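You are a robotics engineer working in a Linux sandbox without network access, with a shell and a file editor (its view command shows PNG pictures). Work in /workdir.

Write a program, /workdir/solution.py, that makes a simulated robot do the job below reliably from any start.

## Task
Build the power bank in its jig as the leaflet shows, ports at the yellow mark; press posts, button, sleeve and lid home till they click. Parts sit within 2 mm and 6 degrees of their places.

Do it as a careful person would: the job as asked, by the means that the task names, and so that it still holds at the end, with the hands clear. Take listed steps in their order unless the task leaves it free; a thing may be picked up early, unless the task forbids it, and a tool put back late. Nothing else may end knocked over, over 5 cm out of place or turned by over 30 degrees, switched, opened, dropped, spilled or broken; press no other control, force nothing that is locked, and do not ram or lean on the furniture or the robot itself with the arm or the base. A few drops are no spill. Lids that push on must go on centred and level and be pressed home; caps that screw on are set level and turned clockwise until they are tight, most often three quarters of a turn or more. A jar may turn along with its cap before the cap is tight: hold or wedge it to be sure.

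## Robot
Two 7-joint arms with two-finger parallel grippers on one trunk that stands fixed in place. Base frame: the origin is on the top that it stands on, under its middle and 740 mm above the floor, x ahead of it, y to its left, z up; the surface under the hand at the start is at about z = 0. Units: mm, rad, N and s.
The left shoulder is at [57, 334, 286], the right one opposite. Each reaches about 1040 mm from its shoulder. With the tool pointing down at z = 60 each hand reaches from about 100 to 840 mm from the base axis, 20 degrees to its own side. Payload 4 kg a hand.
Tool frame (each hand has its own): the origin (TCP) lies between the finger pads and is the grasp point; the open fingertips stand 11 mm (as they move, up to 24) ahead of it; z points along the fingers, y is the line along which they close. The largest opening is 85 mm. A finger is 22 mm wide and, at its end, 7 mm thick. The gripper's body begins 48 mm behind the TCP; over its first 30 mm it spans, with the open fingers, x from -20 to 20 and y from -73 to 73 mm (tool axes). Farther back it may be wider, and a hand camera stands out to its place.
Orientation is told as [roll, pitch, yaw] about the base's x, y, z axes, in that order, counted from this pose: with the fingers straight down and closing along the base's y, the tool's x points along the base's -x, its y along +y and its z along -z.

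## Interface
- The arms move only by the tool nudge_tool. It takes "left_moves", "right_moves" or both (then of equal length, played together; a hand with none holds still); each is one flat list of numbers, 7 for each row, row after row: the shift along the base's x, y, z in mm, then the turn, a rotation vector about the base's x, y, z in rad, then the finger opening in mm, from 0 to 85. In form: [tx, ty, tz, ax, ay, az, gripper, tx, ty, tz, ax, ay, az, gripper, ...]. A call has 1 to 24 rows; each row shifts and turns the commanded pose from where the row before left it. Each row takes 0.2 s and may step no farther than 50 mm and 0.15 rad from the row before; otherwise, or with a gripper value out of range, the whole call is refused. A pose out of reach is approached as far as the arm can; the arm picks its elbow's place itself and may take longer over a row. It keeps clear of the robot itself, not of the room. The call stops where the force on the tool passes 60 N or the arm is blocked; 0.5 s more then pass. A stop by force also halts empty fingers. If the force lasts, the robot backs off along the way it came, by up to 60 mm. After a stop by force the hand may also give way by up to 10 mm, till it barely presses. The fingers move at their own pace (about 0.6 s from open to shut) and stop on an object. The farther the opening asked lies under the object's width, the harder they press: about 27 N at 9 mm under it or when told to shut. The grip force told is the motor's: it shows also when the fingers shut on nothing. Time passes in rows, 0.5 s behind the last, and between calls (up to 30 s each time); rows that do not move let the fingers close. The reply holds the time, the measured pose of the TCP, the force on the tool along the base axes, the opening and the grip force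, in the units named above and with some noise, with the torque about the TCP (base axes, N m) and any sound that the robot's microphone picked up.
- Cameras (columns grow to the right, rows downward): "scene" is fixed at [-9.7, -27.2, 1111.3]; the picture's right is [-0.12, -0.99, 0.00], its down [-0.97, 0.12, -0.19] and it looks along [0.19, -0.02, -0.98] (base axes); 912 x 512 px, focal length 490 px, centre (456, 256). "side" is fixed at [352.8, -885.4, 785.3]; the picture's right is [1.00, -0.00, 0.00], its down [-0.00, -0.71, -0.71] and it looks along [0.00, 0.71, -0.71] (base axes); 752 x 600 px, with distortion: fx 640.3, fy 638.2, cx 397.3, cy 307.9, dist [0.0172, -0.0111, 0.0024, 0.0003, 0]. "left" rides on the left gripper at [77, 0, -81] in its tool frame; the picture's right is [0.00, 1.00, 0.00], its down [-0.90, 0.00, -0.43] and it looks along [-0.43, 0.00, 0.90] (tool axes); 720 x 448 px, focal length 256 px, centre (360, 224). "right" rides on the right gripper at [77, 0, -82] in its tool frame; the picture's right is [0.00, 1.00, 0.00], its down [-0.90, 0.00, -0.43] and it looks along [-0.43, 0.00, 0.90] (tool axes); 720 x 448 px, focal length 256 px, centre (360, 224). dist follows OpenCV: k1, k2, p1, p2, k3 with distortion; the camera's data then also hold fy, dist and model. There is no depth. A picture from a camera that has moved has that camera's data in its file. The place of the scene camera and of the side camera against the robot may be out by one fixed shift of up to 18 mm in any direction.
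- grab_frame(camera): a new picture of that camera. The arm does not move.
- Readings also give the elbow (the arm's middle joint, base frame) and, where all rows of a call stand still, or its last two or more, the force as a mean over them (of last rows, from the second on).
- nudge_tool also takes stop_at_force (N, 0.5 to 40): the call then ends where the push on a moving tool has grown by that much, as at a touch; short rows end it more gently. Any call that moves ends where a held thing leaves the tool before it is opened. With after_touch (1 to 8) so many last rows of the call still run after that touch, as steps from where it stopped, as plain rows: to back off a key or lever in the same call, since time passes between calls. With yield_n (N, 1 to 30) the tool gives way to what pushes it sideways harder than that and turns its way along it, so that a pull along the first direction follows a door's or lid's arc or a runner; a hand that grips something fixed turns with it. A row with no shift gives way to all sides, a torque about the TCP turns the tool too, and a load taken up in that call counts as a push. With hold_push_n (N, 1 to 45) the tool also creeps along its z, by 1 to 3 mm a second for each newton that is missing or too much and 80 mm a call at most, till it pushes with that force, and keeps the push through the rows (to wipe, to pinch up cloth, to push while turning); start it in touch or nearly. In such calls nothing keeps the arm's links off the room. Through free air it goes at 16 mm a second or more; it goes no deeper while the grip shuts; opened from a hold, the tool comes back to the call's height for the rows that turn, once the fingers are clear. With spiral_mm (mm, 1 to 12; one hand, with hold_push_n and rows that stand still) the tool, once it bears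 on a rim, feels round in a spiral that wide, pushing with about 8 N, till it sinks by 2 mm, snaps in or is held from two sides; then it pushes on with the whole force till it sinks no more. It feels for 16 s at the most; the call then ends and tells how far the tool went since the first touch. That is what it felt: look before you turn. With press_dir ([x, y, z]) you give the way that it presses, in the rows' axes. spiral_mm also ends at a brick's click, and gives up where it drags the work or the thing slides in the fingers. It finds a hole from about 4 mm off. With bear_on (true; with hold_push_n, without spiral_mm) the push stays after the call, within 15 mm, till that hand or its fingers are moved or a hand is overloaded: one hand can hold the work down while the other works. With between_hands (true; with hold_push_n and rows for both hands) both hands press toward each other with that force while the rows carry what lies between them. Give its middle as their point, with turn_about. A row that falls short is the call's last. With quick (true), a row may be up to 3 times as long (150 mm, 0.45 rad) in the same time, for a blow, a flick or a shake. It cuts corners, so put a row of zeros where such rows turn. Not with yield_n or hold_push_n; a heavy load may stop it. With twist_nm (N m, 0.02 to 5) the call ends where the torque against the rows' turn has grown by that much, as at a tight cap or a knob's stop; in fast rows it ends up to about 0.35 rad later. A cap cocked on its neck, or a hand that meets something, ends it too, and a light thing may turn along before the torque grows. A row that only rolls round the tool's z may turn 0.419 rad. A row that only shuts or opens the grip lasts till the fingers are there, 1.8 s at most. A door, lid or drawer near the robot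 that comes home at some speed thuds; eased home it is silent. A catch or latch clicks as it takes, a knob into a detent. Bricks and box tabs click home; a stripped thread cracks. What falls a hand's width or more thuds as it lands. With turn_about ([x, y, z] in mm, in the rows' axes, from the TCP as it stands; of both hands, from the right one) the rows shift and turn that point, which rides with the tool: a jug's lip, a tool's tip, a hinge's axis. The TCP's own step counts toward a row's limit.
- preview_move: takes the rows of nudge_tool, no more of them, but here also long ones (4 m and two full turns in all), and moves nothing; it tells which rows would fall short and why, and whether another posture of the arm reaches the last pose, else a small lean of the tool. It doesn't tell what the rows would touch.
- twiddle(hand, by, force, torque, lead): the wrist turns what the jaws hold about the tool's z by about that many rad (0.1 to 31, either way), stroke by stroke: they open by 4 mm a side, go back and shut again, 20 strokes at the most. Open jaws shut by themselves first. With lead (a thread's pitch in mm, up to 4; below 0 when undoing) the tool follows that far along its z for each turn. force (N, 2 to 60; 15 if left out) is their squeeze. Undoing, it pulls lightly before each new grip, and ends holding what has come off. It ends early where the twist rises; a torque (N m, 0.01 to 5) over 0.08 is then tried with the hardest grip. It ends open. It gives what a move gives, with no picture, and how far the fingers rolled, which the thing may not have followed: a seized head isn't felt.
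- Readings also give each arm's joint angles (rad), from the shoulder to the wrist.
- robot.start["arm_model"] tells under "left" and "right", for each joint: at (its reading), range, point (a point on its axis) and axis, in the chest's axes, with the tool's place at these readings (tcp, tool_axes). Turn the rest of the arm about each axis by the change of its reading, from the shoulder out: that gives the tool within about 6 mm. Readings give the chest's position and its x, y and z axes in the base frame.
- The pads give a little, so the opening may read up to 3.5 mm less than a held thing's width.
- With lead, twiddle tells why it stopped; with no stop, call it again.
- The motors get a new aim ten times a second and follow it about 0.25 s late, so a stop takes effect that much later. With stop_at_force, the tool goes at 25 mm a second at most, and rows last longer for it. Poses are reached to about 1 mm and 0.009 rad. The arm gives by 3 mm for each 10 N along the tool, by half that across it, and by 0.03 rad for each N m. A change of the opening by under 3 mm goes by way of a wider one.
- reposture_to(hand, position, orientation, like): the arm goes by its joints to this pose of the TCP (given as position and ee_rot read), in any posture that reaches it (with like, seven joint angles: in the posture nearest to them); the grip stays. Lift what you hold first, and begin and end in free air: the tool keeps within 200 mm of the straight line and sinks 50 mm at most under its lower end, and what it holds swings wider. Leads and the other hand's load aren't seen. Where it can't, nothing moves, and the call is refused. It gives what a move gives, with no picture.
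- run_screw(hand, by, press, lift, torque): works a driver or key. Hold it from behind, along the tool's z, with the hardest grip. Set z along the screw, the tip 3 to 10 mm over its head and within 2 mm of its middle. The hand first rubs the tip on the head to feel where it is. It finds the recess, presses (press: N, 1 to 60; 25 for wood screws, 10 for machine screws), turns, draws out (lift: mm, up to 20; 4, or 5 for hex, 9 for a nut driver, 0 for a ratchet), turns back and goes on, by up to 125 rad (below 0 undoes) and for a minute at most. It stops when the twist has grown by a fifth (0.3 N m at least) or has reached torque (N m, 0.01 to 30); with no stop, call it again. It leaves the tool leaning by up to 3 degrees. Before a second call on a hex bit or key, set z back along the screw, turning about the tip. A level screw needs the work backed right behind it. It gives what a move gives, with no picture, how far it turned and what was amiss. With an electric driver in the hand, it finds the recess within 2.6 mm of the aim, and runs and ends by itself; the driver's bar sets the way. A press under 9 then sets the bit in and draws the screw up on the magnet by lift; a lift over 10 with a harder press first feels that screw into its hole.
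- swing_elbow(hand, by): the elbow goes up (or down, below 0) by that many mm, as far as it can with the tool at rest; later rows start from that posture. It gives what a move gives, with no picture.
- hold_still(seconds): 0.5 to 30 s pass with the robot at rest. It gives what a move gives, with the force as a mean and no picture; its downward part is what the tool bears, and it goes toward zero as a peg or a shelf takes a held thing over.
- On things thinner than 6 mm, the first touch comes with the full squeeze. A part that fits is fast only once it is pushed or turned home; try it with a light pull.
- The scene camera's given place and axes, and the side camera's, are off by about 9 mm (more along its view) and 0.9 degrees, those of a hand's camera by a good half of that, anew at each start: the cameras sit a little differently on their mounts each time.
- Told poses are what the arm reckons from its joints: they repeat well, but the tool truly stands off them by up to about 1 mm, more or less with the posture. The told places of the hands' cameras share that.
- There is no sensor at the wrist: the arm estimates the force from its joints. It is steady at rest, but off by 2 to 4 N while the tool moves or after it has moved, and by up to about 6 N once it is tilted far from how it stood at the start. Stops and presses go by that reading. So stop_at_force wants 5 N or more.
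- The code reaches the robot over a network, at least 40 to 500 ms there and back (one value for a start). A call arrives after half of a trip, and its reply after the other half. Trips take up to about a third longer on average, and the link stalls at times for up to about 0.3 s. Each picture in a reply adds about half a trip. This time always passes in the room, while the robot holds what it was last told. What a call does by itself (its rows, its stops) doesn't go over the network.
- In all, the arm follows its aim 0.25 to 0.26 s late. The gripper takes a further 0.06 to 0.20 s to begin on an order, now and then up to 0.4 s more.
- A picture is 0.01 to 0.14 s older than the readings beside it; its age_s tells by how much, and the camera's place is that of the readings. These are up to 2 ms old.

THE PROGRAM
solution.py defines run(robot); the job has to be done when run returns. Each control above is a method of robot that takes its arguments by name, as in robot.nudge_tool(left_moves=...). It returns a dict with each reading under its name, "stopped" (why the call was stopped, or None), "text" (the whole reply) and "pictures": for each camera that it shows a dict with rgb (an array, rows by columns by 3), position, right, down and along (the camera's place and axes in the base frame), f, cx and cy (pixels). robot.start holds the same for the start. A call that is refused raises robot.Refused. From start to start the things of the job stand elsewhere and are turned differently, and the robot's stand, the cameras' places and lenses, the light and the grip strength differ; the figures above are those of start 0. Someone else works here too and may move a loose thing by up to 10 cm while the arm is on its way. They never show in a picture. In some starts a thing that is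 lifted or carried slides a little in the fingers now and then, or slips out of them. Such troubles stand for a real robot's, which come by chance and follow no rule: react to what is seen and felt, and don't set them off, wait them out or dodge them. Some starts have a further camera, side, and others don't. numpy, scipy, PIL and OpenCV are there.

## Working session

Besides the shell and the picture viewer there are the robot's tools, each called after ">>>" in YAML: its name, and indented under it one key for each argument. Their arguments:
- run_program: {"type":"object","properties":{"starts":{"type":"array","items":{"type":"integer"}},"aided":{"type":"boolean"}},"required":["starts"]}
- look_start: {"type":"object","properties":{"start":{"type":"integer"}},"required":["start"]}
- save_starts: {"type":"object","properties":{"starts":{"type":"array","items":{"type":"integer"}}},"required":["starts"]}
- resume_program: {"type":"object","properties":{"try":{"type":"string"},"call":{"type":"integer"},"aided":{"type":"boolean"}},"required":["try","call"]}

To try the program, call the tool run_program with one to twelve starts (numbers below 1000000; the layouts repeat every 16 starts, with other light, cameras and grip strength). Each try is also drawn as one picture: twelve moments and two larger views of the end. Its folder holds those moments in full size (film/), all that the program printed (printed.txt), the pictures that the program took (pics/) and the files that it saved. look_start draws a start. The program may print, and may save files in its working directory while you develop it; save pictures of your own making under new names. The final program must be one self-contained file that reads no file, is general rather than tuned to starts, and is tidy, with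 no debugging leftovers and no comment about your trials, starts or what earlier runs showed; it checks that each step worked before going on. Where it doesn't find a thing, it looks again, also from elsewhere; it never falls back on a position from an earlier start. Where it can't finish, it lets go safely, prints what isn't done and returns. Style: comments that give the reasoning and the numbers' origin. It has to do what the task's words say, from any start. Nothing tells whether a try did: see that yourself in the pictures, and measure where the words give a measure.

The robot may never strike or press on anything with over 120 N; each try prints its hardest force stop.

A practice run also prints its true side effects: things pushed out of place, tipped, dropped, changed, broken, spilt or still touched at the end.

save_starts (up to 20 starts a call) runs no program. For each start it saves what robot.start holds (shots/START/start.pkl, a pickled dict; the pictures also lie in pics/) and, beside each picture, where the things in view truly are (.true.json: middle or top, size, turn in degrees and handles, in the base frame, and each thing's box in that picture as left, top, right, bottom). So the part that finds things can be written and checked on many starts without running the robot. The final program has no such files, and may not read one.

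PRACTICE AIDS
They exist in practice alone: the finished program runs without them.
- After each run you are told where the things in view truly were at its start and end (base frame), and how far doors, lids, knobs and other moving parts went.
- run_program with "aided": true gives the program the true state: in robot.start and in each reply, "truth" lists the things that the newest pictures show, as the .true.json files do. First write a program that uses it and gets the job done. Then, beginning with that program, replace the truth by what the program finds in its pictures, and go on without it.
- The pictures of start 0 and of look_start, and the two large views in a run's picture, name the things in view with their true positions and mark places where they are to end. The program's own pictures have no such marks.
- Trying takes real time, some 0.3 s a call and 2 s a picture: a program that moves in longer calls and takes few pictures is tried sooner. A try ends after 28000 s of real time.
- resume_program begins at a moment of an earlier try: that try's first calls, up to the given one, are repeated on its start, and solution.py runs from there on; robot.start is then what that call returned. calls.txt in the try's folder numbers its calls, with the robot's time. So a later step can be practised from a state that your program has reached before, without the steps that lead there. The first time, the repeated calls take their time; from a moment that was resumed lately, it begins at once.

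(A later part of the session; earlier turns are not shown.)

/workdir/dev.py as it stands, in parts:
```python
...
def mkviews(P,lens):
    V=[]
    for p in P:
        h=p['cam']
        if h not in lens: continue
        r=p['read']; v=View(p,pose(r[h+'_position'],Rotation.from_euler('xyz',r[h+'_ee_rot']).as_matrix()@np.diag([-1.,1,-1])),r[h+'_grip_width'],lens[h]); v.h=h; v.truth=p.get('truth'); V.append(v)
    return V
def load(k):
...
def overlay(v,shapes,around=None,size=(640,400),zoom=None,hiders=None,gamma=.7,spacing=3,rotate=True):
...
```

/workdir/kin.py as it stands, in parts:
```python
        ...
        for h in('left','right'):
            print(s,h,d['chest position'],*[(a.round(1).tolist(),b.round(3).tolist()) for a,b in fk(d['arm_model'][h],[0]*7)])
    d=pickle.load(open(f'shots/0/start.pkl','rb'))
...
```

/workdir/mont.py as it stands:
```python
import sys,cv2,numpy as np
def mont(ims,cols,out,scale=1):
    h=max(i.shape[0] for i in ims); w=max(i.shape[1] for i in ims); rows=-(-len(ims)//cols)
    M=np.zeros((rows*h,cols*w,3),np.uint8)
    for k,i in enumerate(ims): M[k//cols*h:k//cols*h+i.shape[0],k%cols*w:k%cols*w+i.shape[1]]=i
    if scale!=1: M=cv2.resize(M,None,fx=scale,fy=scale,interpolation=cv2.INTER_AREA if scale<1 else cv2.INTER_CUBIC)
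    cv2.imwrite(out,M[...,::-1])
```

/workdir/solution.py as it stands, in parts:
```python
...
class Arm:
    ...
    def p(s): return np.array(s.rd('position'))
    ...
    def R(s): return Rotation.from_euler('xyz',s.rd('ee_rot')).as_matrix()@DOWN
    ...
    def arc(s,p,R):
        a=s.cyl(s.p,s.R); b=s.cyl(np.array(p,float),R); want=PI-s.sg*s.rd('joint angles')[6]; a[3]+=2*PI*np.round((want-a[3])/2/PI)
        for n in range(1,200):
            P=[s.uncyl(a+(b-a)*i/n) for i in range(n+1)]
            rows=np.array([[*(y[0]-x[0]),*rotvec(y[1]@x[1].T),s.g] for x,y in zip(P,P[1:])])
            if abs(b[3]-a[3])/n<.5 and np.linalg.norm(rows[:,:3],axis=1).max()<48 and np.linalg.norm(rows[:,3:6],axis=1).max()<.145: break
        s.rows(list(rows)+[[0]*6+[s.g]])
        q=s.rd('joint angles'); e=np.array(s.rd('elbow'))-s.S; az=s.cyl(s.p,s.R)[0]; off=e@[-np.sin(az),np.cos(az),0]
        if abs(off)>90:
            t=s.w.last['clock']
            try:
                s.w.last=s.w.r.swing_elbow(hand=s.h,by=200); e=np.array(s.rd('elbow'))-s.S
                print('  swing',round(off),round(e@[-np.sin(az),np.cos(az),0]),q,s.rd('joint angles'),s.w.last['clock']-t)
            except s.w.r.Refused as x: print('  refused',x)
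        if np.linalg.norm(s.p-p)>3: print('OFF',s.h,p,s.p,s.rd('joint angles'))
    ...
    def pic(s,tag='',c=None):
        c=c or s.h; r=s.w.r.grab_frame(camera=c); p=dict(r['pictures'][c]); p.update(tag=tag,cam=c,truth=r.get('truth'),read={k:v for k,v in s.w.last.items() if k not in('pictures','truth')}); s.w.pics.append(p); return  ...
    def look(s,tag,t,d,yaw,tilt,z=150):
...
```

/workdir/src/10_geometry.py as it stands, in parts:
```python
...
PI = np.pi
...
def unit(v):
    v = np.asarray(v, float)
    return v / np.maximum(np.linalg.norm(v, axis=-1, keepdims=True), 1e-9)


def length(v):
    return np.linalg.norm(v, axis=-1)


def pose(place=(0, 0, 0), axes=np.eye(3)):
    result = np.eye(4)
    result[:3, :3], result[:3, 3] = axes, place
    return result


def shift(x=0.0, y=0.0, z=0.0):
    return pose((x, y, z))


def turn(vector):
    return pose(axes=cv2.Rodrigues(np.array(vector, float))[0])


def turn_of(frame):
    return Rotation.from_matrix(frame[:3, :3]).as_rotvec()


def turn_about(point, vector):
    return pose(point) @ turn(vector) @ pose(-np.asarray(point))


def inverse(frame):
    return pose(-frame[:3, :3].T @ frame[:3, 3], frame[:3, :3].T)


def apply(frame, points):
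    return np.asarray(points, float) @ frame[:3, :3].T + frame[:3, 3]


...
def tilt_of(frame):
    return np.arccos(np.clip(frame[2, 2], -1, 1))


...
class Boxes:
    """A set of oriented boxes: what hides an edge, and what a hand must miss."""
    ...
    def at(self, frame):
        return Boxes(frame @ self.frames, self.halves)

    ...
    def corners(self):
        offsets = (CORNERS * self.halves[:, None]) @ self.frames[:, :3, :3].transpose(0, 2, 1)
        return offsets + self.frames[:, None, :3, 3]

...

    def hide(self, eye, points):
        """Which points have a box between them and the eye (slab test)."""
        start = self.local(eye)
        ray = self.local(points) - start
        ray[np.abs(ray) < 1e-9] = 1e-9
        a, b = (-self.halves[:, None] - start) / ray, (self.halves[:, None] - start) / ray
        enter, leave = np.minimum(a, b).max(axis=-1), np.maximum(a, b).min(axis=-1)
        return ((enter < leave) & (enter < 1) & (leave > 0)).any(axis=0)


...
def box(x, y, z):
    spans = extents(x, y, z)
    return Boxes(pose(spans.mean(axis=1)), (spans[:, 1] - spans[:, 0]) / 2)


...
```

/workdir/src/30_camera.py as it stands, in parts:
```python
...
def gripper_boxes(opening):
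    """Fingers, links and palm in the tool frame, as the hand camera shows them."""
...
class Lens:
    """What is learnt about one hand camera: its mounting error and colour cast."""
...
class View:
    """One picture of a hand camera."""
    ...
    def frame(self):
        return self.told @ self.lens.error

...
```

```bash
cd /workdir && cat > src/50_arm.py <<'E'
# ---------------------------------------------------------------------------
# One arm
# ---------------------------------------------------------------------------

# From robot.start["arm_model"], with some room left at the joints' limits and
# at the straight elbow and wrist.
SHOULDER, UPPER_ARM, FOREARM, HAND = np.array([60, 330, 285.7]), 420.8, 314.3, 309.5
LOWEST_JOINTS = np.array([-2.3, -0.3, -3.0, 0.35, -2.85, 0.3, -2.85])
HIGHEST_JOINTS = np.array([2.3, 1.9, 3.0, 2.48, 2.85, 1.95, 2.85])
# The hand camera with its bracket, and the wrist, as the other hand sees them.
WRIST_BOXES = box((30, 102), 48, (-125, -72)) + box(46, 46, (-HAND - 46, -140))


class Mishap(Exception):
    """A step did not go as it should; the caller looks again and tries anew."""


def hand_pose(place, yaw, pitch=0.0):
    """The hand pointing down. Its camera looks straight down at a pitch of 0.445."""
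    return pose(place) @ turn(Z * yaw) @ turn(Y * (PI + pitch))


def hand_boxes(opening):
    return gripper_boxes(opening) + WRIST_BOXES


def step_between(start, goal):
    """The shift and the turn, about the base's axes, from one pose to another."""
    return np.r_[goal[:3, 3] - start[:3, 3], turn_of(goal @ inverse(start))]


def stepped(start, step):
    return pose(step[:3]) @ turn_about(start[:3, 3], step[3:]) @ start


class Arm:
    def __init__(self, robot, readings, name):
        self.robot, self.readings, self.name = robot, readings, name
        self.side = 1 if name == "left" else -1
        self.shoulder = SHOULDER * (1, self.side, 1)
        self.signs = np.array([-self.side, 1, self.side, 1, self.side, 1, self.side])
        self.lens = Lens()
        self.aim, self.opening = self.tool, 85.0  # what the arm was last told
        self.held = None
        self.grip = np.eye(4)  # the held thing's pose in the tool frame

    def read(self, what):
        return np.array(self.readings[f"{self.name}_{what}"], float)

    @property
    def tool(self):
        axes = Rotation.from_euler("xyz", self.read("ee_rot")).as_matrix()
        return pose(self.read("position"), axes) @ turn(Y * PI)

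    @property
    def width(self):
        return float(self.read("grip_width"))

    def joints_for(self, tool):
        """The joint angles with the elbow up, or None where the pose is out of reach."""
        wrist = apply(tool, -HAND * Z) - self.shoulder
        cosine = (wrist @ wrist - UPPER_ARM ** 2 - FOREARM ** 2) / (2 * UPPER_ARM * FOREARM)
        elbow, heading = np.arccos(np.clip(cosine, -1, 1)), np.arctan2(wrist[1], wrist[0])
        lean = np.arccos(unit(wrist)[2]) - np.arctan2(FOREARM * np.sin(elbow), UPPER_ARM + FOREARM * np.cos(elbow))
        rest = turn(-Y * (lean + elbow)) @ turn(-Z * heading) @ tool
        joints = np.array([heading, lean, 0, elbow, np.arctan2(rest[1, 2], rest[0, 2]), tilt_of(rest),
                           np.arctan2(-rest[2, 1], rest[2, 0])]) * self.signs
        return joints if ((joints > LOWEST_JOINTS) & (joints < HIGHEST_JOINTS)).all() else None

    def posture(self, joints):
        """The tool's pose and the boxes of the two long links at these angles."""
        q = joints * self.signs
        upper = pose(self.shoulder) @ turn(Z * q[0]) @ turn(Y * q[1]) @ turn(Z * q[2])
        fore = upper @ shift(z=UPPER_ARM) @ turn(Y * q[3])
        wrist = fore @ shift(z=FOREARM) @ turn(Z * q[4]) @ turn(Y * q[5])
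        links = box(48, 70, (0, UPPER_ARM + 48)).at(upper) + box(44, 50, (0, FOREARM)).at(fore)
        return wrist @ turn(Z * (q[6] + PI)) @ shift(z=HAND), links

    def load_boxes(self):
        """The hand and what it holds, in the tool frame."""
        return hand_boxes(self.width) + (self.held.shape.solids.at(self.grip) if self.held else Boxes())

    def boxes(self):
        return self.posture(self.read("joint angles"))[1] + self.load_boxes().at(self.tool)

    def look(self):
        picture = self.robot.grab_frame(camera=self.name)["pictures"][self.name]
        return View(picture, self.tool, self.width, self.lens)

    def nudge(self, steps, **options):
        """Play the steps as rows. Returns whether all of them were played."""
        rows = [float(v) for step in steps for v in (*step, self.opening)]
        self.readings.update(self.robot.nudge_tool(**{f"{self.name}_moves": rows}, **options))
        for step in steps:
            self.aim = stepped(self.aim, step)
        if self.readings["stopped"] or "hold_push_n" in options:
            self.aim = self.tool
        return not self.readings["stopped"]

    def slide(self, goal, pace=30.0, **options):
        """Go straight to a pose, by `pace` mm a row. Returns whether nothing stopped it."""
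        step = step_between(self.aim, goal)
        count = int(max(length(step[:3]) / pace, length(step[3:]) / 0.12)) + 1
        return all(self.nudge([step / count] * min(24, count - done), **options) for done in range(0, count, 24))

    def move(self, goal, pace=30.0):
        if not self.slide(goal, pace) or length(self.tool[:3, 3] - goal[:3, 3]) > 6:
            self.aim = self.tool
            raise Mishap(f"the {self.name} hand did not get there ({self.readings['stopped']})")

    def feel(self, goal, force=7.0, pace=5.0):
        """Go on until something is touched. Returns the way that was left, in mm."""
        self.slide(goal, pace, stop_at_force=force)
        return length(self.tool[:3, 3] - goal[:3, 3])

    def settle(self, goal, points, within):
        """Bring these points (tool frame) to within so many mm of their goals, sideways.

        Every move of some size ends up to half a mm and 5 mrad off, by chance,
        while tiny moves go in jerks of 1 mm. So the hand draws back a little
        and comes again until it stands well.
        """
        self.move(goal, 15)
        for attempt in range(12):
            if length((apply(self.tool, points) - apply(goal, points))[:, :2]).max() < within + 0.02 * attempt:
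                break
            away = np.array([1.5, 1.5, 0, 0.015, 0.015, 0.015]) * (-1) ** attempt + (0, 0, 3, 0, 0, 0)
            self.nudge([away, 0.25 * step_between(self.tool, goal) - away, np.zeros(6)])

    def set_opening(self, opening):
        self.opening = float(np.clip(opening, 0, 85))
        self.nudge([np.zeros(6)])

    def reposture(self, goal):
        angles = Rotation.from_matrix((goal @ turn(Y * PI))[:3, :3]).as_euler("xyz")
        try:
            self.readings.update(self.robot.reposture_to(
                hand=self.name, position=goal[:3, 3].tolist(), orientation=angles.tolist(),
                like=self.joints_for(goal).tolist()))
        except self.robot.Refused as refusal:
            raise Mishap(f"the {self.name} arm cannot go there ({refusal})") from refusal
        self.aim = self.tool if self.readings["stopped"] else goal
        if self.readings["stopped"]:
            raise Mishap(f"the {self.name} arm was stopped ({self.readings['stopped']})")


E
python - <<'E'
s=open('/workdir/src/10_geometry.py').read()
s=s.replace('''    def hide(self, eye, points):''','''    def clearance(self, other):
        """The least gap between two sets of boxes, by separating axes; below 0 they overlap."""
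        mine, theirs = np.broadcast_arrays(self.frames[:, None], other.frames[None])
        a, b = mine[..., :3, :3].swapaxes(-1, -2), theirs[..., :3, :3].swapaxes(-1, -2)
        crossed = np.cross(a[:, :, :, None], b[:, :, None]).reshape(*a.shape[:2], 9, 3) + 1e-6 * X
        axes = np.concatenate([a, b, unit(crossed)], axis=2)
        apart = np.abs(axes @ (mine - theirs)[..., :3, 3:])
        reach = (np.abs(axes @ mine[..., :3, :3]) @ self.halves[:, None, :, None]
                 + np.abs(axes @ theirs[..., :3, :3]) @ other.halves[None, :, :, None])
        return (apart - reach).max(axis=2).min(initial=1e3)

    def hide(self, eye, points):''')
open('/workdir/src/10_geometry.py','w').write(s)
E
cat > devhead.py <<'E'
import pickle,time
np.set_printoptions(precision=2,suppress=True,linewidth=170)
LOG=open('log.txt','w',buffering=1); PICS=open('pics.seq','wb')
def P(*a): print(*a,file=LOG)
class Spy:
    def __init__(s,r): s.r=r; s.last=dict(r.start); s.n=0; s.truth=r.start.get('truth'); s.tag=''; s.calls=0
    def __getattr__(s,k):
        f=getattr(s.r,k)
        if k in('start','Refused'): return f
        def g(**a):
            s.calls+=1; r=f(**a)
            if k=='grab_frame':
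                c=a['camera']; p=dict(r['pictures'][c]); s.truth=r.get('truth'); p['rgb']=cv2.imencode('.png',p['rgb'],[cv2.IMWRITE_PNG_COMPRESSION,1])[1]
                p.update(tag=s.tag,cam=c,truth=s.truth,read={k:v for k,v in s.last.items() if k not in('pictures','truth','arm_model')}); pickle.dump(p,PICS); PICS.flush(); s.n+=1
            elif 'clock' in r:
                s.last.update(r); i=r['text'].lower().find('sound')
                if r.get('stopped') and 'as much as was asked' not in r['stopped']: P('   !stop',k,r['stopped'])
                if i>=0: P('   !',r['text'][i:i+150].split('\n')[0])
            return r
        return g
E
cat >> dev.py <<'E'
def seq(d):
    f=open(glob.glob('/workdir/runs/'+d+'/pics.seq')[0],'rb'); P=[]
    while 1:
        try: p=pickle.load(f)
        except Exception: return P
        p['rgb']=cv2.imdecode(p['rgb'],1); P.append(p)
E
cat > ex_show.py <<'E'
def run(robot):
    robot=Spy(robot); rd=dict(robot.start); L,R=Arm(robot,rd,'left'),Arm(robot,rd,'right'); T0=robot.start['truth']
    def park(A): A.reposture(hand_pose((270,600*A.side,250),PI))
    def find(T,name,near=(350,50,0)):
        c=sorted([t for t in T if t['name']==name],key=lambda t:length(np.array(t['centre'])-near)); return c[0] if c else None
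    park(R); park(L); sets=[[('case foot',30,2),('minus rail',24,1),('deep cell spacer',24,4),('shallow cell spacer',24,2),('round cell',18,45),('brass post',8,65)],[('charging board',7,4),('push button',10,4),('case sleeve',30,62),('case lid',30,3)]]
    for name,wd,tip in sets[int(abs(find(T0,'case sleeve')['tilt'])<45)]:
        t=find(T0,name)
        if t is None: R.reposture(hand_pose((380,-300,220),PI,.3)); R.look(); t=find(robot.truth,name); park(R)
        A,B=(L,R) if t['centre'][1]>0 else (R,L); robot.tag=name
        def grasp(t):
            f=pose(t['centre'])@turn(Z*np.radians(t['yaw']))@shift(-28*(wd==7),0,-t['size'][2]/2)
            c=[f@hand_pose((0,0,tip+24),y) for y in(0,PI)]; c=[g for g in c if A.joints_for(g) is not None]; return min(c,key=lambda g:abs(A.joints_for(g)[6]))
        try:
            g=grasp(t); A.set_opening(wd+14); A.reposture(shift(z=130)@g); A.move(shift(z=40)@g); A.look(); g=grasp(find(robot.truth,name,g[:3,3])); A.move(shift(z=40)@g); A.feel(g); A.set_opening(0); A.move(shift(z=140)@g); A.look()
            P(name,A.width)
            s=A.side; show=pose((380,30*s,330))@turn(X*s*PI/2)
            if A.joints_for(show) is None: show=show@turn(Z*PI)
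            A.move(shift(z=200)@g); A.reposture(show); P(A.read('joint angles'),A.joints_for(show),A.posture(A.read('joint angles'))[0][:3,3]-A.tool[:3,3])
            for dx,az,d in((0,0,150),(-60,.5,130),(60,-.5,130),(0,1.2,170)) if wd>20 or wd==7 else((0,0,115),(0,.6,120),(0,1.3,200)):
                tgt=apply(show,(dx,0,24+tip)); best=None
                for about in(Y,X,-X):
                  for roll in np.arange(8)*PI/4:
                    cam=pose(tgt)@pose(axes=show[:3,:3])@turn(about*az)@turn(X*PI)@turn(Z*roll)@shift(z=-d)@turn(X*-.25); tool=cam@inverse(NOMINAL_MOUNT); q=B.joints_for(tool)
                    if q is not None and (hand_boxes(85).at(tool)+B.posture(q)[1]).clearance(A.boxes()+box((560,900),300,(0,400))+box(900,900,(0,140)))>8:
                        c=np.abs(q-B.read('joint angles')).max()
                        if best is None or c<best[0]: best=(c,tool)
                if best is None: P('no view',dx,az); continue
                B.set_opening(85); B.reposture(best[1]@shift(z=-30) if B.joints_for(best[1]@shift(z=-30)) is not None else best[1]); B.move(best[1]); B.nudge([np.zeros(6)]); B.look(); B.slide(best[1]@shift(z=-50))
            park(B); A.reposture(shift(z=200)@g); A.move(shift(z=10)@g); A.feel(shift(z=.5)@g); A.set_opening(wd+14); A.move(shift(z=130)@g); park(A)
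        except Mishap as e: P(e); return
E
cat src/*.py devhead.py ex_show.py > solution.py
```

```text
(no output)
```

>>> run_program:
  starts: [3,14]
  aided: true

```text
start 3: the program crashed; ended at 17 s after 2 calls; force stops 0; side effects: none; picture: runs/011_start3/film.png
truly, at the start (base frame, mm): case foot middle [291.0, 222.0, 13.0], turned -90.0 degrees; minus rail middle [357.0, 222.0, 17.0], turned -90.0 degrees; deep cell spacer middle [423.0, 222.0, 18.0], turned -90.0 degrees; shallow cell spacer middle [489.0, 222.0, 14.0], turned -90.0 degrees; plus rail middle [291.0, -222.0, 17.0], turned -90.0 degrees; charging board middle [281.0, -424.0, 6.0], turned -22.0 degrees; round cell middle [205.0, 155.0, 34.0], turned -170.0 degrees; round cell middle [502.0, 75.0, 42.0], turned 176.0 degrees; round cell middle [647.0, 300.0, 34.0], turned 169.0 degrees; round cell middle [199.0, -332.0, 34.0], turned 171.0 degrees; round cell middle [423.0, -419.0, 34.0], turned 4.0 degrees; round cell middle [501.0, -364.0, 42.0], turned 83.0 degrees; brass post middle [465.0, 352.0, 53.0], turned -90.0 degrees; brass post middle [465.0, -352.0, 53.0], turned -90.0 degrees; push button middle [318.0, -117.0, 13.0], turned -135.0 degrees; case sleeve middle [185.0, -26.0, 15.0], turned 80.0 degrees
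truly, at the end (base frame, mm): case foot middle [291.0, 222.0, 13.0], turned -90.0 degrees; minus rail middle [357.0, 222.0, 17.0], turned -90.0 degrees; deep cell spacer middle [423.0, 222.0, 18.0], turned -90.0 degrees; shallow cell spacer middle [489.0, 222.0, 14.0], turned -90.0 degrees; plus rail middle [291.0, -222.0, 17.0], turned -90.0 degrees; charging board middle [281.0, -424.0, 6.0], turned -22.0 degrees; round cell middle [205.0, 155.0, 34.0], turned -170.0 degrees; round cell middle [502.0, 75.0, 42.0], turned 176.0 degrees; round cell middle [647.0, 300.0, 34.0], turned 169.0 degrees; round cell middle [199.0, -332.0, 34.0], turned 171.0 degrees; round cell middle [423.0, -419.0, 34.0], turned 4.0 degrees; round cell middle [501.0, -364.0, 42.0], turned 83.0 degrees; brass post middle [465.0, 352.0, 53.0], turned -90.0 degrees; brass post middle [465.0, -352.0, 53.0], turned -90.0 degrees; push button middle [318.0, -117.0, 13.0], turned -135.0 degrees; case sleeve middle [185.0, -26.0, 15.0], turned 80.0 degrees
Traceback (most recent call last):
  File "solution.py", line 722, in run
    g=grasp(t); A.set_opening(wd+14); A.reposture(shift(z=130)@g); A.move(shift(z=40)@g); A.look(); g=grasp(find(robot.truth,name,g[:3,3])); A.move(shift(z=40)@g); A.feel(g); A.set_opening(0); A.move(shift(z=140)@g); A.look()
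  File "solution.py", line 720, in grasp
    c=[f@hand_pose((0,0,tip+24),y) for y in(0,PI)]; c=[g for g in c if A.joints_for(g) is not None]; return min(c,key=lambda g:abs(A.joints_for(g)[6]))
                                                                                                            ~~~^^^^^^^^^^^^^^^^^^^^^^^^^^^^^^^^^^^^^^^^
ValueError: min() iterable argument is empty

start 14: the program ran to its end; ended at 52 s after 27 calls; force stops 0; side effects: bank board is still touched; picture: runs/011_start14/film.png
truly, at the start (base frame, mm): case foot middle [179.0, 249.0, 10.0], turned -117.0 degrees; minus rail middle [307.0, 272.0, 17.0], turned -90.0 degrees; deep cell spacer middle [373.0, 272.0, 18.0], turned -90.0 degrees; shallow cell spacer middle [439.0, 272.0, 14.0], turned -90.0 degrees; plus rail middle [241.0, -172.0, 17.0], turned -90.0 degrees; charging board middle [449.0, 38.0, 14.0], turned 92.0 degrees; round cell middle [584.0, 351.0, 34.0], turned 132.0 degrees; round cell middle [187.0, 396.0, 34.0], turned 66.0 degrees; round cell middle [241.0, 101.0, 42.0], turned 57.0 degrees; round cell middle [360.0, -254.0, 42.0], turned -150.0 degrees; round cell middle [467.0, -293.0, 42.0], turned 161.0 degrees; round cell middle [231.0, -365.0, 34.0], turned -100.0 degrees; brass post middle [415.0, 402.0, 53.0], turned -90.0 degrees; brass post middle [415.0, -302.0, 53.0], turned -90.0 degrees; push button middle [468.0, -27.0, 13.0], turned -82.0 degrees; case sleeve middle [532.0, -232.0, 49.0], turned 174.0 degrees
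truly, at the end (base frame, mm): case foot middle [179.0, 249.0, 10.0], turned -117.0 degrees; minus rail middle [307.0, 272.0, 17.0], turned -90.0 degrees; deep cell spacer middle [373.0, 272.0, 18.0], turned -90.0 degrees; shallow cell spacer middle [439.0, 272.0, 14.0], turned -90.0 degrees; plus rail middle [241.0, -172.0, 17.0], turned -90.0 degrees; charging board middle [351.0, 8.0, 331.0], turned -180.0 degrees; round cell middle [584.0, 351.0, 34.0], turned 132.0 degrees; round cell middle [187.0, 396.0, 34.0], turned 66.0 degrees; round cell middle [241.0, 101.0, 42.0], turned 57.0 degrees; round cell middle [360.0, -254.0, 42.0], turned -150.0 degrees; round cell middle [467.0, -293.0, 42.0], turned 161.0 degrees; round cell middle [231.0, -365.0, 34.0], turned -100.0 degrees; brass post middle [415.0, 402.0, 53.0], turned -90.0 degrees; brass post middle [415.0, -302.0, 53.0], turned -90.0 degrees; push button middle [468.0, -27.0, 13.0], turned -82.0 degrees; case sleeve middle [532.0, -232.0, 49.0], turned 174.0 degrees
```

```bash
cd /workdir && cat runs/011_start*/log.txt; ls runs/011_start3 runs/011_start3/pics | head -20; df -h /workdir | tail -1
```

```text
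charging board 6.8
[-0.05  0.6  -0.02  2.28 -1.54  1.56  1.3 ] [-0.03  0.6   0.    2.28 -1.54  1.58  1.3 ] [-0.52  0.74  0.03]
the right arm cannot go there (it found no way there; nothing moved)
runs/011_start3:
calls.txt
film
film.png
log.txt
pics
pics.seq
printed.txt
solution.py

runs/011_start3/pics:
000_left.json
000_left.png
000_right.json
000_right.png
000_scene.json
000_scene.png
000_side.json
000_side.png
/dev/vda        252G  2.8G   79G   4% /
```

```bash
cd /workdir && sed -i 's/3.0, 2.48, 2.85/3.0, 2.51, 2.85/' src/50_arm.py && python - <<'E'
s=open('ex_show.py').read()
s=s.replace("if q is not None and (hand","if q is not None and B.joints_for(cam@shift(z=-90)@inverse(NOMINAL_MOUNT)) is not None and (hand")
s=s.replace("best=(c,tool)","best=(c,tool,cam@shift(z=-90)@inverse(NOMINAL_MOUNT))")
a=s.index("                B.set_opening(85); B.reposture"); b=s.index("            park(B); A.reposture")
s=s[:a]+'''                try:
                    B.set_opening(85); B.reposture(best[2]); B.slide(best[1]); P(' view',dx,az,B.tool[:3,3]-best[1][:3,3],A.boxes().clearance(B.boxes())); B.nudge([np.zeros(6)]); B.look(); B.slide(best[2])
                except Mishap as e: P(dx,az,e,best[2][:3,3],B.joints_for(best[2]),B.read('joint angles'))
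'''+s[b:]
s=s.replace("            for dx,az,d in","            B.reposture(pose((380,-250*s,330))@turn(X*s*.8)@hand_pose((0,0,0),PI))\n            for dx,az,d in").replace("            park(B); A.rep","            B.reposture(pose((380,-250*s,330))@turn(X*s*.8)@hand_pose((0,0,0),PI)); park(B); A.rep")
open('ex_show.py','w').write(s)
E
cat src/*.py devhead.py ex_show.py > solution.py
```

```text
(no output)
```

>>> run_program:
  starts: [3,14]
  aided: true

```text
start 3: the program crashed; ended at 17 s after 2 calls; force stops 0; side effects: none; picture: runs/012_start3/film.png
truly, at the start (base frame, mm): case foot middle [291.0, 222.0, 13.0], turned -90.0 degrees; minus rail middle [357.0, 222.0, 17.0], turned -90.0 degrees; deep cell spacer middle [423.0, 222.0, 18.0], turned -90.0 degrees; shallow cell spacer middle [489.0, 222.0, 14.0], turned -90.0 degrees; plus rail middle [291.0, -222.0, 17.0], turned -90.0 degrees; charging board middle [281.0, -424.0, 6.0], turned -22.0 degrees; round cell middle [205.0, 155.0, 34.0], turned -170.0 degrees; round cell middle [502.0, 75.0, 42.0], turned 176.0 degrees; round cell middle [647.0, 300.0, 34.0], turned 169.0 degrees; round cell middle [199.0, -332.0, 34.0], turned 171.0 degrees; round cell middle [423.0, -419.0, 34.0], turned 4.0 degrees; round cell middle [501.0, -364.0, 42.0], turned 83.0 degrees; brass post middle [465.0, 352.0, 53.0], turned -90.0 degrees; brass post middle [465.0, -352.0, 53.0], turned -90.0 degrees; push button middle [318.0, -117.0, 13.0], turned -135.0 degrees; case sleeve middle [185.0, -26.0, 15.0], turned 80.0 degrees
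truly, at the end (base frame, mm): case foot middle [291.0, 222.0, 13.0], turned -90.0 degrees; minus rail middle [357.0, 222.0, 17.0], turned -90.0 degrees; deep cell spacer middle [423.0, 222.0, 18.0], turned -90.0 degrees; shallow cell spacer middle [489.0, 222.0, 14.0], turned -90.0 degrees; plus rail middle [291.0, -222.0, 17.0], turned -90.0 degrees; charging board middle [281.0, -424.0, 6.0], turned -22.0 degrees; round cell middle [205.0, 155.0, 34.0], turned -170.0 degrees; round cell middle [502.0, 75.0, 42.0], turned 176.0 degrees; round cell middle [647.0, 300.0, 34.0], turned 169.0 degrees; round cell middle [199.0, -332.0, 34.0], turned 171.0 degrees; round cell middle [423.0, -419.0, 34.0], turned 4.0 degrees; round cell middle [501.0, -364.0, 42.0], turned 83.0 degrees; brass post middle [465.0, 352.0, 53.0], turned -90.0 degrees; brass post middle [465.0, -352.0, 53.0], turned -90.0 degrees; push button middle [318.0, -117.0, 13.0], turned -135.0 degrees; case sleeve middle [185.0, -26.0, 15.0], turned 80.0 degrees
Traceback (most recent call last):
  File "solution.py", line 722, in run
    g=grasp(t); A.set_opening(wd+14); A.reposture(shift(z=130)@g); A.move(shift(z=40)@g); A.look(); g=grasp(find(robot.truth,name,g[:3,3])); A.move(shift(z=40)@g); A.feel(g); A.set_opening(0); A.move(shift(z=140)@g); A.look()
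  File "solution.py", line 720, in grasp
    c=[f@hand_pose((0,0,tip+24),y) for y in(0,PI)]; c=[g for g in c if A.joints_for(g) is not None]; return min(c,key=lambda g:abs(A.joints_for(g)[6]))
                                                                                                            ~~~^^^^^^^^^^^^^^^^^^^^^^^^^^^^^^^^^^^^^^^^
ValueError: min() iterable argument is empty

start 14: the program crashed; ended at 219 s after 119 calls; force stops 0; side effects: none; picture: runs/012_start14/film.png
truly, at the start (base frame, mm): case foot middle [179.0, 249.0, 10.0], turned -117.0 degrees; minus rail middle [307.0, 272.0, 17.0], turned -90.0 degrees; deep cell spacer middle [373.0, 272.0, 18.0], turned -90.0 degrees; shallow cell spacer middle [439.0, 272.0, 14.0], turned -90.0 degrees; plus rail middle [241.0, -172.0, 17.0], turned -90.0 degrees; charging board middle [449.0, 38.0, 14.0], turned 92.0 degrees; round cell middle [584.0, 351.0, 34.0], turned 132.0 degrees; round cell middle [187.0, 396.0, 34.0], turned 66.0 degrees; round cell middle [241.0, 101.0, 42.0], turned 57.0 degrees; round cell middle [360.0, -254.0, 42.0], turned -150.0 degrees; round cell middle [467.0, -293.0, 42.0], turned 161.0 degrees; round cell middle [231.0, -365.0, 34.0], turned -100.0 degrees; brass post middle [415.0, 402.0, 53.0], turned -90.0 degrees; brass post middle [415.0, -302.0, 53.0], turned -90.0 degrees; push button middle [468.0, -27.0, 13.0], turned -82.0 degrees; case sleeve middle [532.0, -232.0, 49.0], turned 174.0 degrees
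truly, at the end (base frame, mm): case foot middle [178.0, 249.0, 10.0], turned -117.0 degrees; minus rail middle [307.0, 272.0, 17.0], turned -90.0 degrees; deep cell spacer middle [373.0, 272.0, 18.0], turned -90.0 degrees; shallow cell spacer middle [439.0, 272.0, 14.0], turned -90.0 degrees; plus rail middle [241.0, -172.0, 17.0], turned -90.0 degrees; charging board middle [447.0, 38.0, 14.0], turned 91.0 degrees; round cell middle [584.0, 351.0, 34.0], turned 132.0 degrees; round cell middle [187.0, 396.0, 34.0], turned 66.0 degrees; round cell middle [241.0, 101.0, 42.0], turned 57.0 degrees; round cell middle [360.0, -254.0, 42.0], turned -150.0 degrees; round cell middle [467.0, -293.0, 42.0], turned 161.0 degrees; round cell middle [231.0, -365.0, 34.0], turned -100.0 degrees; brass post middle [415.0, 402.0, 53.0], turned -90.0 degrees; brass post middle [415.0, -302.0, 53.0], turned -90.0 degrees; push button middle [469.0, -27.0, 13.0], turned -82.0 degrees; case sleeve middle [531.0, -232.0, 49.0], turned 174.0 degrees
Traceback (most recent call last):
  File "solution.py", line 717, in run
    A,B=(L,R) if t['centre'][1]>0 else (R,L); robot.tag=name
                 ~^^^^^^^^^^
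TypeError: 'NoneType' object is not subscriptable
```

```bash
cd /workdir && cat runs/012_start*/log.txt
```

```text
charging board 6.8
[-0.05  0.6  -0.02  2.28 -1.54  1.56  1.3 ] [-0.03  0.6   0.    2.28 -1.54  1.58  1.3 ] [-0.12  0.94 -0.17]
 view 0 0 [-0.24  0.29  0.14] 62.98089224733517
 view -60 0.5 [-0.62 -0.22 -0.56] 68.17876392333443
60 -0.5 the right arm cannot go there (it found no way there; nothing moved) [ 440.   -123.41  304.05] [-0.23  0.97 -0.    2.03 -1.39  1.9  -0.14] [-0.2   0.54 -0.02  1.94 -1.04  1.77  0.22]
 view 0 1.2 [-0.54 -0.03  0.1 ] 70.7631989237607
push button 0.0
[-0.05  0.6  -0.03  2.28 -1.54  1.56  1.31] [-0.03  0.6  -0.    2.28 -1.54  1.58  1.3 ] [-0.1  -1.48 -0.35]
 view 0 0 [ 0.26 -0.19 -0.46] 49.05531094840266
 view 0 0.6 [-0.59  0.22 -0.36] 53.72329645182688
 view 0 1.3 [0.06 0.41 0.02] 90.91551306310596
case sleeve 30.0
[-0.05  0.6  -0.03  2.27 -1.53  1.56  1.3 ] [-0.03  0.6  -0.    2.28 -1.54  1.58  1.3 ] [-0.55 -0.95 -0.07]
 view 0 0 [ 0.16  0.11 -0.26] 116.05441482754097
-60 0.5 the left arm cannot go there (it found no way there; nothing moved) [320.   181.41 304.05] [-0.51  0.98  0.    2.33 -1.02  1.79  0.14] [-0.59  0.38  0.02  2.27 -1.09  1.67  0.36]
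60 -0.5 the left arm cannot go there (it found no way there; nothing moved) [413.59 176.16 294.45] [-0.4   1.04  0.    2.18 -1.29  1.91  0.8 ] [-0.59  0.38  0.02  2.27 -1.09  1.67  0.36]
 view 0 1.2 [0.06 0.13 0.2 ] 100.88138903091388
```

```bash
cd /workdir && sed -i 's/-2.85, 0.3, -2.85/-2.85, 0.05, -2.85/' src/50_arm.py && sed -i "s/if t is None: R.reposture(hand_pose((380,-300,220),PI,.3)); R.look(); t=find(robot.truth,name); park(R)/if t is None:\n            for xy in((450,-450),(350,-200),(350,0)):\n                if t is None: R.reposture(hand_pose((*xy,160),PI,.1)); R.look(); t=find(robot.truth,name)\n            park(R)/; s/\[('charging board',7,4),('push button',10,4),('case sleeve',30,62),('case lid',30,3)\]/[('push button',10,4),('case lid',30,4),('charging board',7,4)]/" ex_show.py && cat src/*.py devhead.py ex_show.py > solution.py; sed -n '48,62p' runs/012_start14/calls.txt | cut -c1-200; cat > t5.py <<'E'
from dev import *
P=seq('012_start14'); print([(p['tag'],p['cam'],p['read'][p['cam']+'_position']) for p in P])
mont([P[i]['rgb'] for i in(1,2,3,4,5,9,11,12,13)],3,'/tmp/a.png',.72)
E
python t5.py
```

```text
48 94.4 s nudge_tool
49 96.0 s nudge_tool
50 96.1 s grab_frame
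51 97.5 s nudge_tool
52 102.7 s reposture_to
53 105.6 s reposture_to
54 107.1 s nudge_tool
55 109.8 s reposture_to
56 111.0 s nudge_tool
57 111.8 s nudge_tool
58 112.0 s grab_frame
59 113.3 s nudge_tool
60 114.1 s nudge_tool
61 116.9 s reposture_to
62 118.3 s nudge_tool
[('charging board', 'left', [449.9, 10.1, 75.1]), ('charging board', 'left', [449.6, 10.6, 176.3]), ('charging board', 'right', [337.6, -53.2, 372.3]), ('charging board', 'right', [299.9, -49.7, 371.4]), ('charging board', 'right', [337.6, -64.8, 385.2]), ('push button', 'right', [467.7, -26.5, 76.2]), ('push button', 'right', [468.8, -27.6, 176.7]), ('push button', 'left', [338.0, 18.4, 371.6]), ('push button', 'left', [359.3, 43.1, 371.6]), ('push button', 'left', [337.8, 67.0, 420.1]), ('case sleeve', 'right', [532.1, -232.3, 130.8]), ('case sleeve', 'right', [531.7, -232.0, 231.9]), ('case sleeve', 'left', [337.9, 111.4, 372.0]), ('case sleeve', 'left', [337.8, 123.0, 385.2]), ('case sleeve', 'right', [379.9, -299.6, 220.5])]
```

View /tmp/a.png

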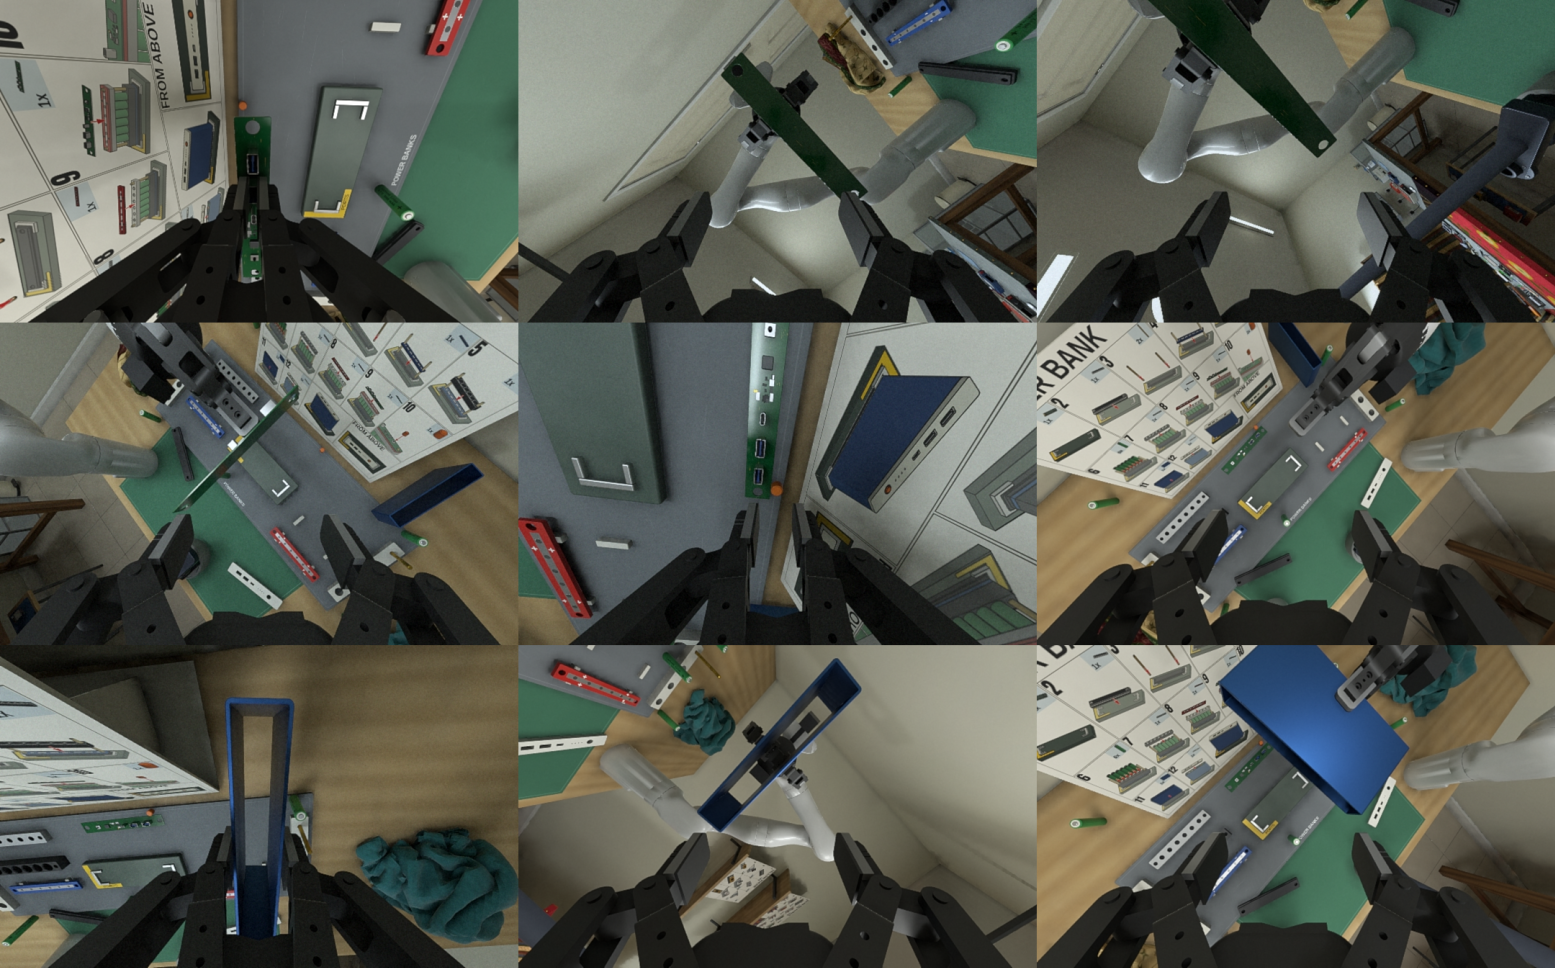

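>>> run_program:
  starts: [3,9]
  aided: true

```text
start 3: the program ran to its end; ended at 386 s after 211 calls; force stops 0; side effects: bank post is still touched; picture: runs/013_start3/film.png
truly, at the start (base frame, mm): case foot middle [291.0, 222.0, 13.0], turned -90.0 degrees; minus rail middle [357.0, 222.0, 17.0], turned -90.0 degrees; deep cell spacer middle [423.0, 222.0, 18.0], turned -90.0 degrees; shallow cell spacer middle [489.0, 222.0, 14.0], turned -90.0 degrees; plus rail middle [291.0, -222.0, 17.0], turned -90.0 degrees; charging board middle [281.0, -424.0, 6.0], turned -22.0 degrees; round cell middle [205.0, 155.0, 34.0], turned -170.0 degrees; round cell middle [502.0, 75.0, 42.0], turned 176.0 degrees; round cell middle [647.0, 300.0, 34.0], turned 169.0 degrees; round cell middle [199.0, -332.0, 34.0], turned 171.0 degrees; round cell middle [423.0, -419.0, 34.0], turned 4.0 degrees; round cell middle [501.0, -364.0, 42.0], turned 83.0 degrees; brass post middle [465.0, 352.0, 53.0], turned -90.0 degrees; brass post middle [465.0, -352.0, 53.0], turned -90.0 degrees; push button middle [318.0, -117.0, 13.0], turned -135.0 degrees; case sleeve middle [185.0, -26.0, 15.0], turned 80.0 degrees
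truly, at the end (base frame, mm): case foot middle [291.0, 221.0, 13.0], turned -90.0 degrees; minus rail middle [357.0, 222.0, 17.0], turned -90.0 degrees; deep cell spacer middle [423.0, 222.0, 18.0], turned -90.0 degrees; shallow cell spacer middle [489.0, 221.0, 14.0], turned -90.0 degrees; plus rail middle [291.0, -222.0, 17.0], turned -90.0 degrees; charging board middle [281.0, -424.0, 6.0], turned -22.0 degrees; round cell middle [205.0, 155.0, 34.0], turned -170.0 degrees; round cell middle [502.0, 75.0, 42.0], turned 176.0 degrees; round cell middle [647.0, 300.0, 34.0], turned 169.0 degrees; round cell middle [199.0, -332.0, 34.0], turned 171.0 degrees; round cell middle [423.0, -419.0, 34.0], turned 4.0 degrees; round cell middle [501.0, -364.0, 42.0], turned 83.0 degrees; brass post middle [465.0, 352.0, 253.0], turned -90.0 degrees; brass post middle [465.0, -352.0, 53.0], turned -90.0 degrees; push button middle [318.0, -117.0, 13.0], turned -135.0 degrees; case sleeve middle [185.0, -26.0, 15.0], turned 80.0 degrees

start 9: the program ran to its end; ended at 83 s after 36 calls; force stops 0; side effects: bank sleeve is still touched; picture: runs/013_start9/film.png
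truly, at the start (base frame, mm): case foot middle [638.0, 319.0, 5.0], turned -66.0 degrees; minus rail middle [357.0, 222.0, 17.0], turned -90.0 degrees; deep cell spacer middle [466.0, 57.0, 18.0], turned 85.0 degrees; shallow cell spacer middle [177.0, 207.0, 6.0], turned 94.0 degrees; plus rail middle [291.0, -222.0, 17.0], turned -90.0 degrees; charging board middle [234.0, -24.0, 12.0], turned -126.0 degrees; round cell middle [496.0, 301.0, 42.0], turned -114.0 degrees; round cell middle [299.0, 152.0, 42.0], turned -135.0 degrees; round cell middle [306.0, 432.0, 10.0], turned -178.0 degrees; round cell middle [589.0, -331.0, 34.0], turned 125.0 degrees; round cell middle [385.0, -445.0, 34.0], turned -13.0 degrees; round cell middle [209.0, -154.0, 34.0], turned -149.0 degrees; brass post middle [465.0, 352.0, 53.0], turned -90.0 degrees; brass post middle [465.0, -352.0, 53.0], turned -90.0 degrees; push button middle [488.0, -104.0, 13.0], turned -178.0 degrees; case sleeve middle [489.0, -222.0, 52.0], turned -90.0 degrees
truly, at the end (base frame, mm): case foot middle [638.0, 319.0, 5.0], turned -66.0 degrees; minus rail middle [357.0, 222.0, 17.0], turned -90.0 degrees; deep cell spacer middle [466.0, 57.0, 18.0], turned 85.0 degrees; shallow cell spacer middle [177.0, 207.0, 6.0], turned 94.0 degrees; plus rail middle [291.0, -222.0, 17.0], turned -90.0 degrees; charging board middle [234.0, -24.0, 12.0], turned -126.0 degrees; round cell middle [496.0, 301.0, 42.0], turned -114.0 degrees; round cell middle [299.0, 152.0, 42.0], turned -135.0 degrees; round cell middle [306.0, 432.0, 10.0], turned -178.0 degrees; round cell middle [589.0, -331.0, 34.0], turned 125.0 degrees; round cell middle [385.0, -445.0, 34.0], turned -13.0 degrees; round cell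 middle [209.0, -154.0, 34.0], turned -149.0 degrees; brass post middle [465.0, 352.0, 53.0], turned -90.0 degrees; brass post middle [465.0, -352.0, 53.0], turned -90.0 degrees; push button middle [488.0, -104.0, 13.0], turned -178.0 degrees; case sleeve middle [489.0, -222.0, 52.0], turned -90.0 degrees
```

```bash
cd /workdir && grep -v -e '^\[' -e view runs/013_start*/log.txt | cut -c1-200; cat > t5.py <<'E'
from dev import *
ims=[]
for d in('013_start3','013_start9'):
  P=seq(d); V=mkviews(P,{'left':Lens(),'right':Lens()})
  for i,(p,v) in enumerate(zip(P,V)):
    o='left' if v.h=='right' else 'right'; r=p['read']; T=pose(r[o+'_position'],Rotation.from_euler('xyz',r[o+'_ee_rot']).as_matrix()@np.diag([-1.,1,-1]))
    if abs(T[2,2])>.3: continue
    small=r[o+'_grip_width']<20 and 'board' not in p['tag']; z={'round cell':69,'brass post':89}.get(p['tag'],26)
    e=apply(inverse(T),v.eye)
    if 'board' in p['tag'] or (not small and abs(e[0])>60 and abs(e[1])<60 and 'spacer' not in p['tag']): continue
    ims.append(overlay(v,[],box(16 if small else 86,8,(z-10,z+4)).at(T).corners(),size=(520,190),gamma=.55)); cv2.putText(ims[-1],p['tag'],(3,14),0,.5,(255,255,0))
mont(ims,3,'/tmp/a.png')
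E
python t5.py
```

```text
runs/013_start3/log.txt:case foot 30.0
runs/013_start3/log.txt:60 -0.5 the right arm cannot go there (it found no way there; nothing moved) [ 440.   -121.41  304.05] [-0.22  0.97 -0.    2.03 -1.39  1.9  -0.14] [-0.2   0.54 -0.02  1.94 -1.0
runs/013_start3/log.txt:minus rail 24.1
runs/013_start3/log.txt:60 -0.5 the right arm cannot go there (it found no way there; nothing moved) [ 440.   -120.41  304.05] [-0.22  0.97 -0.    2.04 -1.39  1.9  -0.14] [-0.19  0.54 -0.02  1.94 -1.0
runs/013_start3/log.txt:deep cell spacer 24.1
runs/013_start3/log.txt:60 -0.5 the right arm cannot go there (it found no way there; nothing moved) [ 440.   -123.41  304.05] [-0.23  0.97 -0.    2.03 -1.39  1.9  -0.14] [-0.2   0.54 -0.02  1.94 -1.0
runs/013_start3/log.txt:shallow cell spacer 24.1
runs/013_start3/log.txt:60 -0.5 the right arm cannot go there (it found no way there; nothing moved) [ 440.   -121.41  304.05] [-0.22  0.97 -0.    2.03 -1.39  1.9  -0.14] [-0.2   0.54 -0.02  1.94 -1.0
runs/013_start3/log.txt:round cell 18.5
runs/013_start3/log.txt:brass post 8.1
runs/013_start3/log.txt:the left arm cannot go there (it found no way there; nothing moved)
runs/013_start9/log.txt:push button 0.0
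runs/013_start9/log.txt:the right hand did not get there (None)
```

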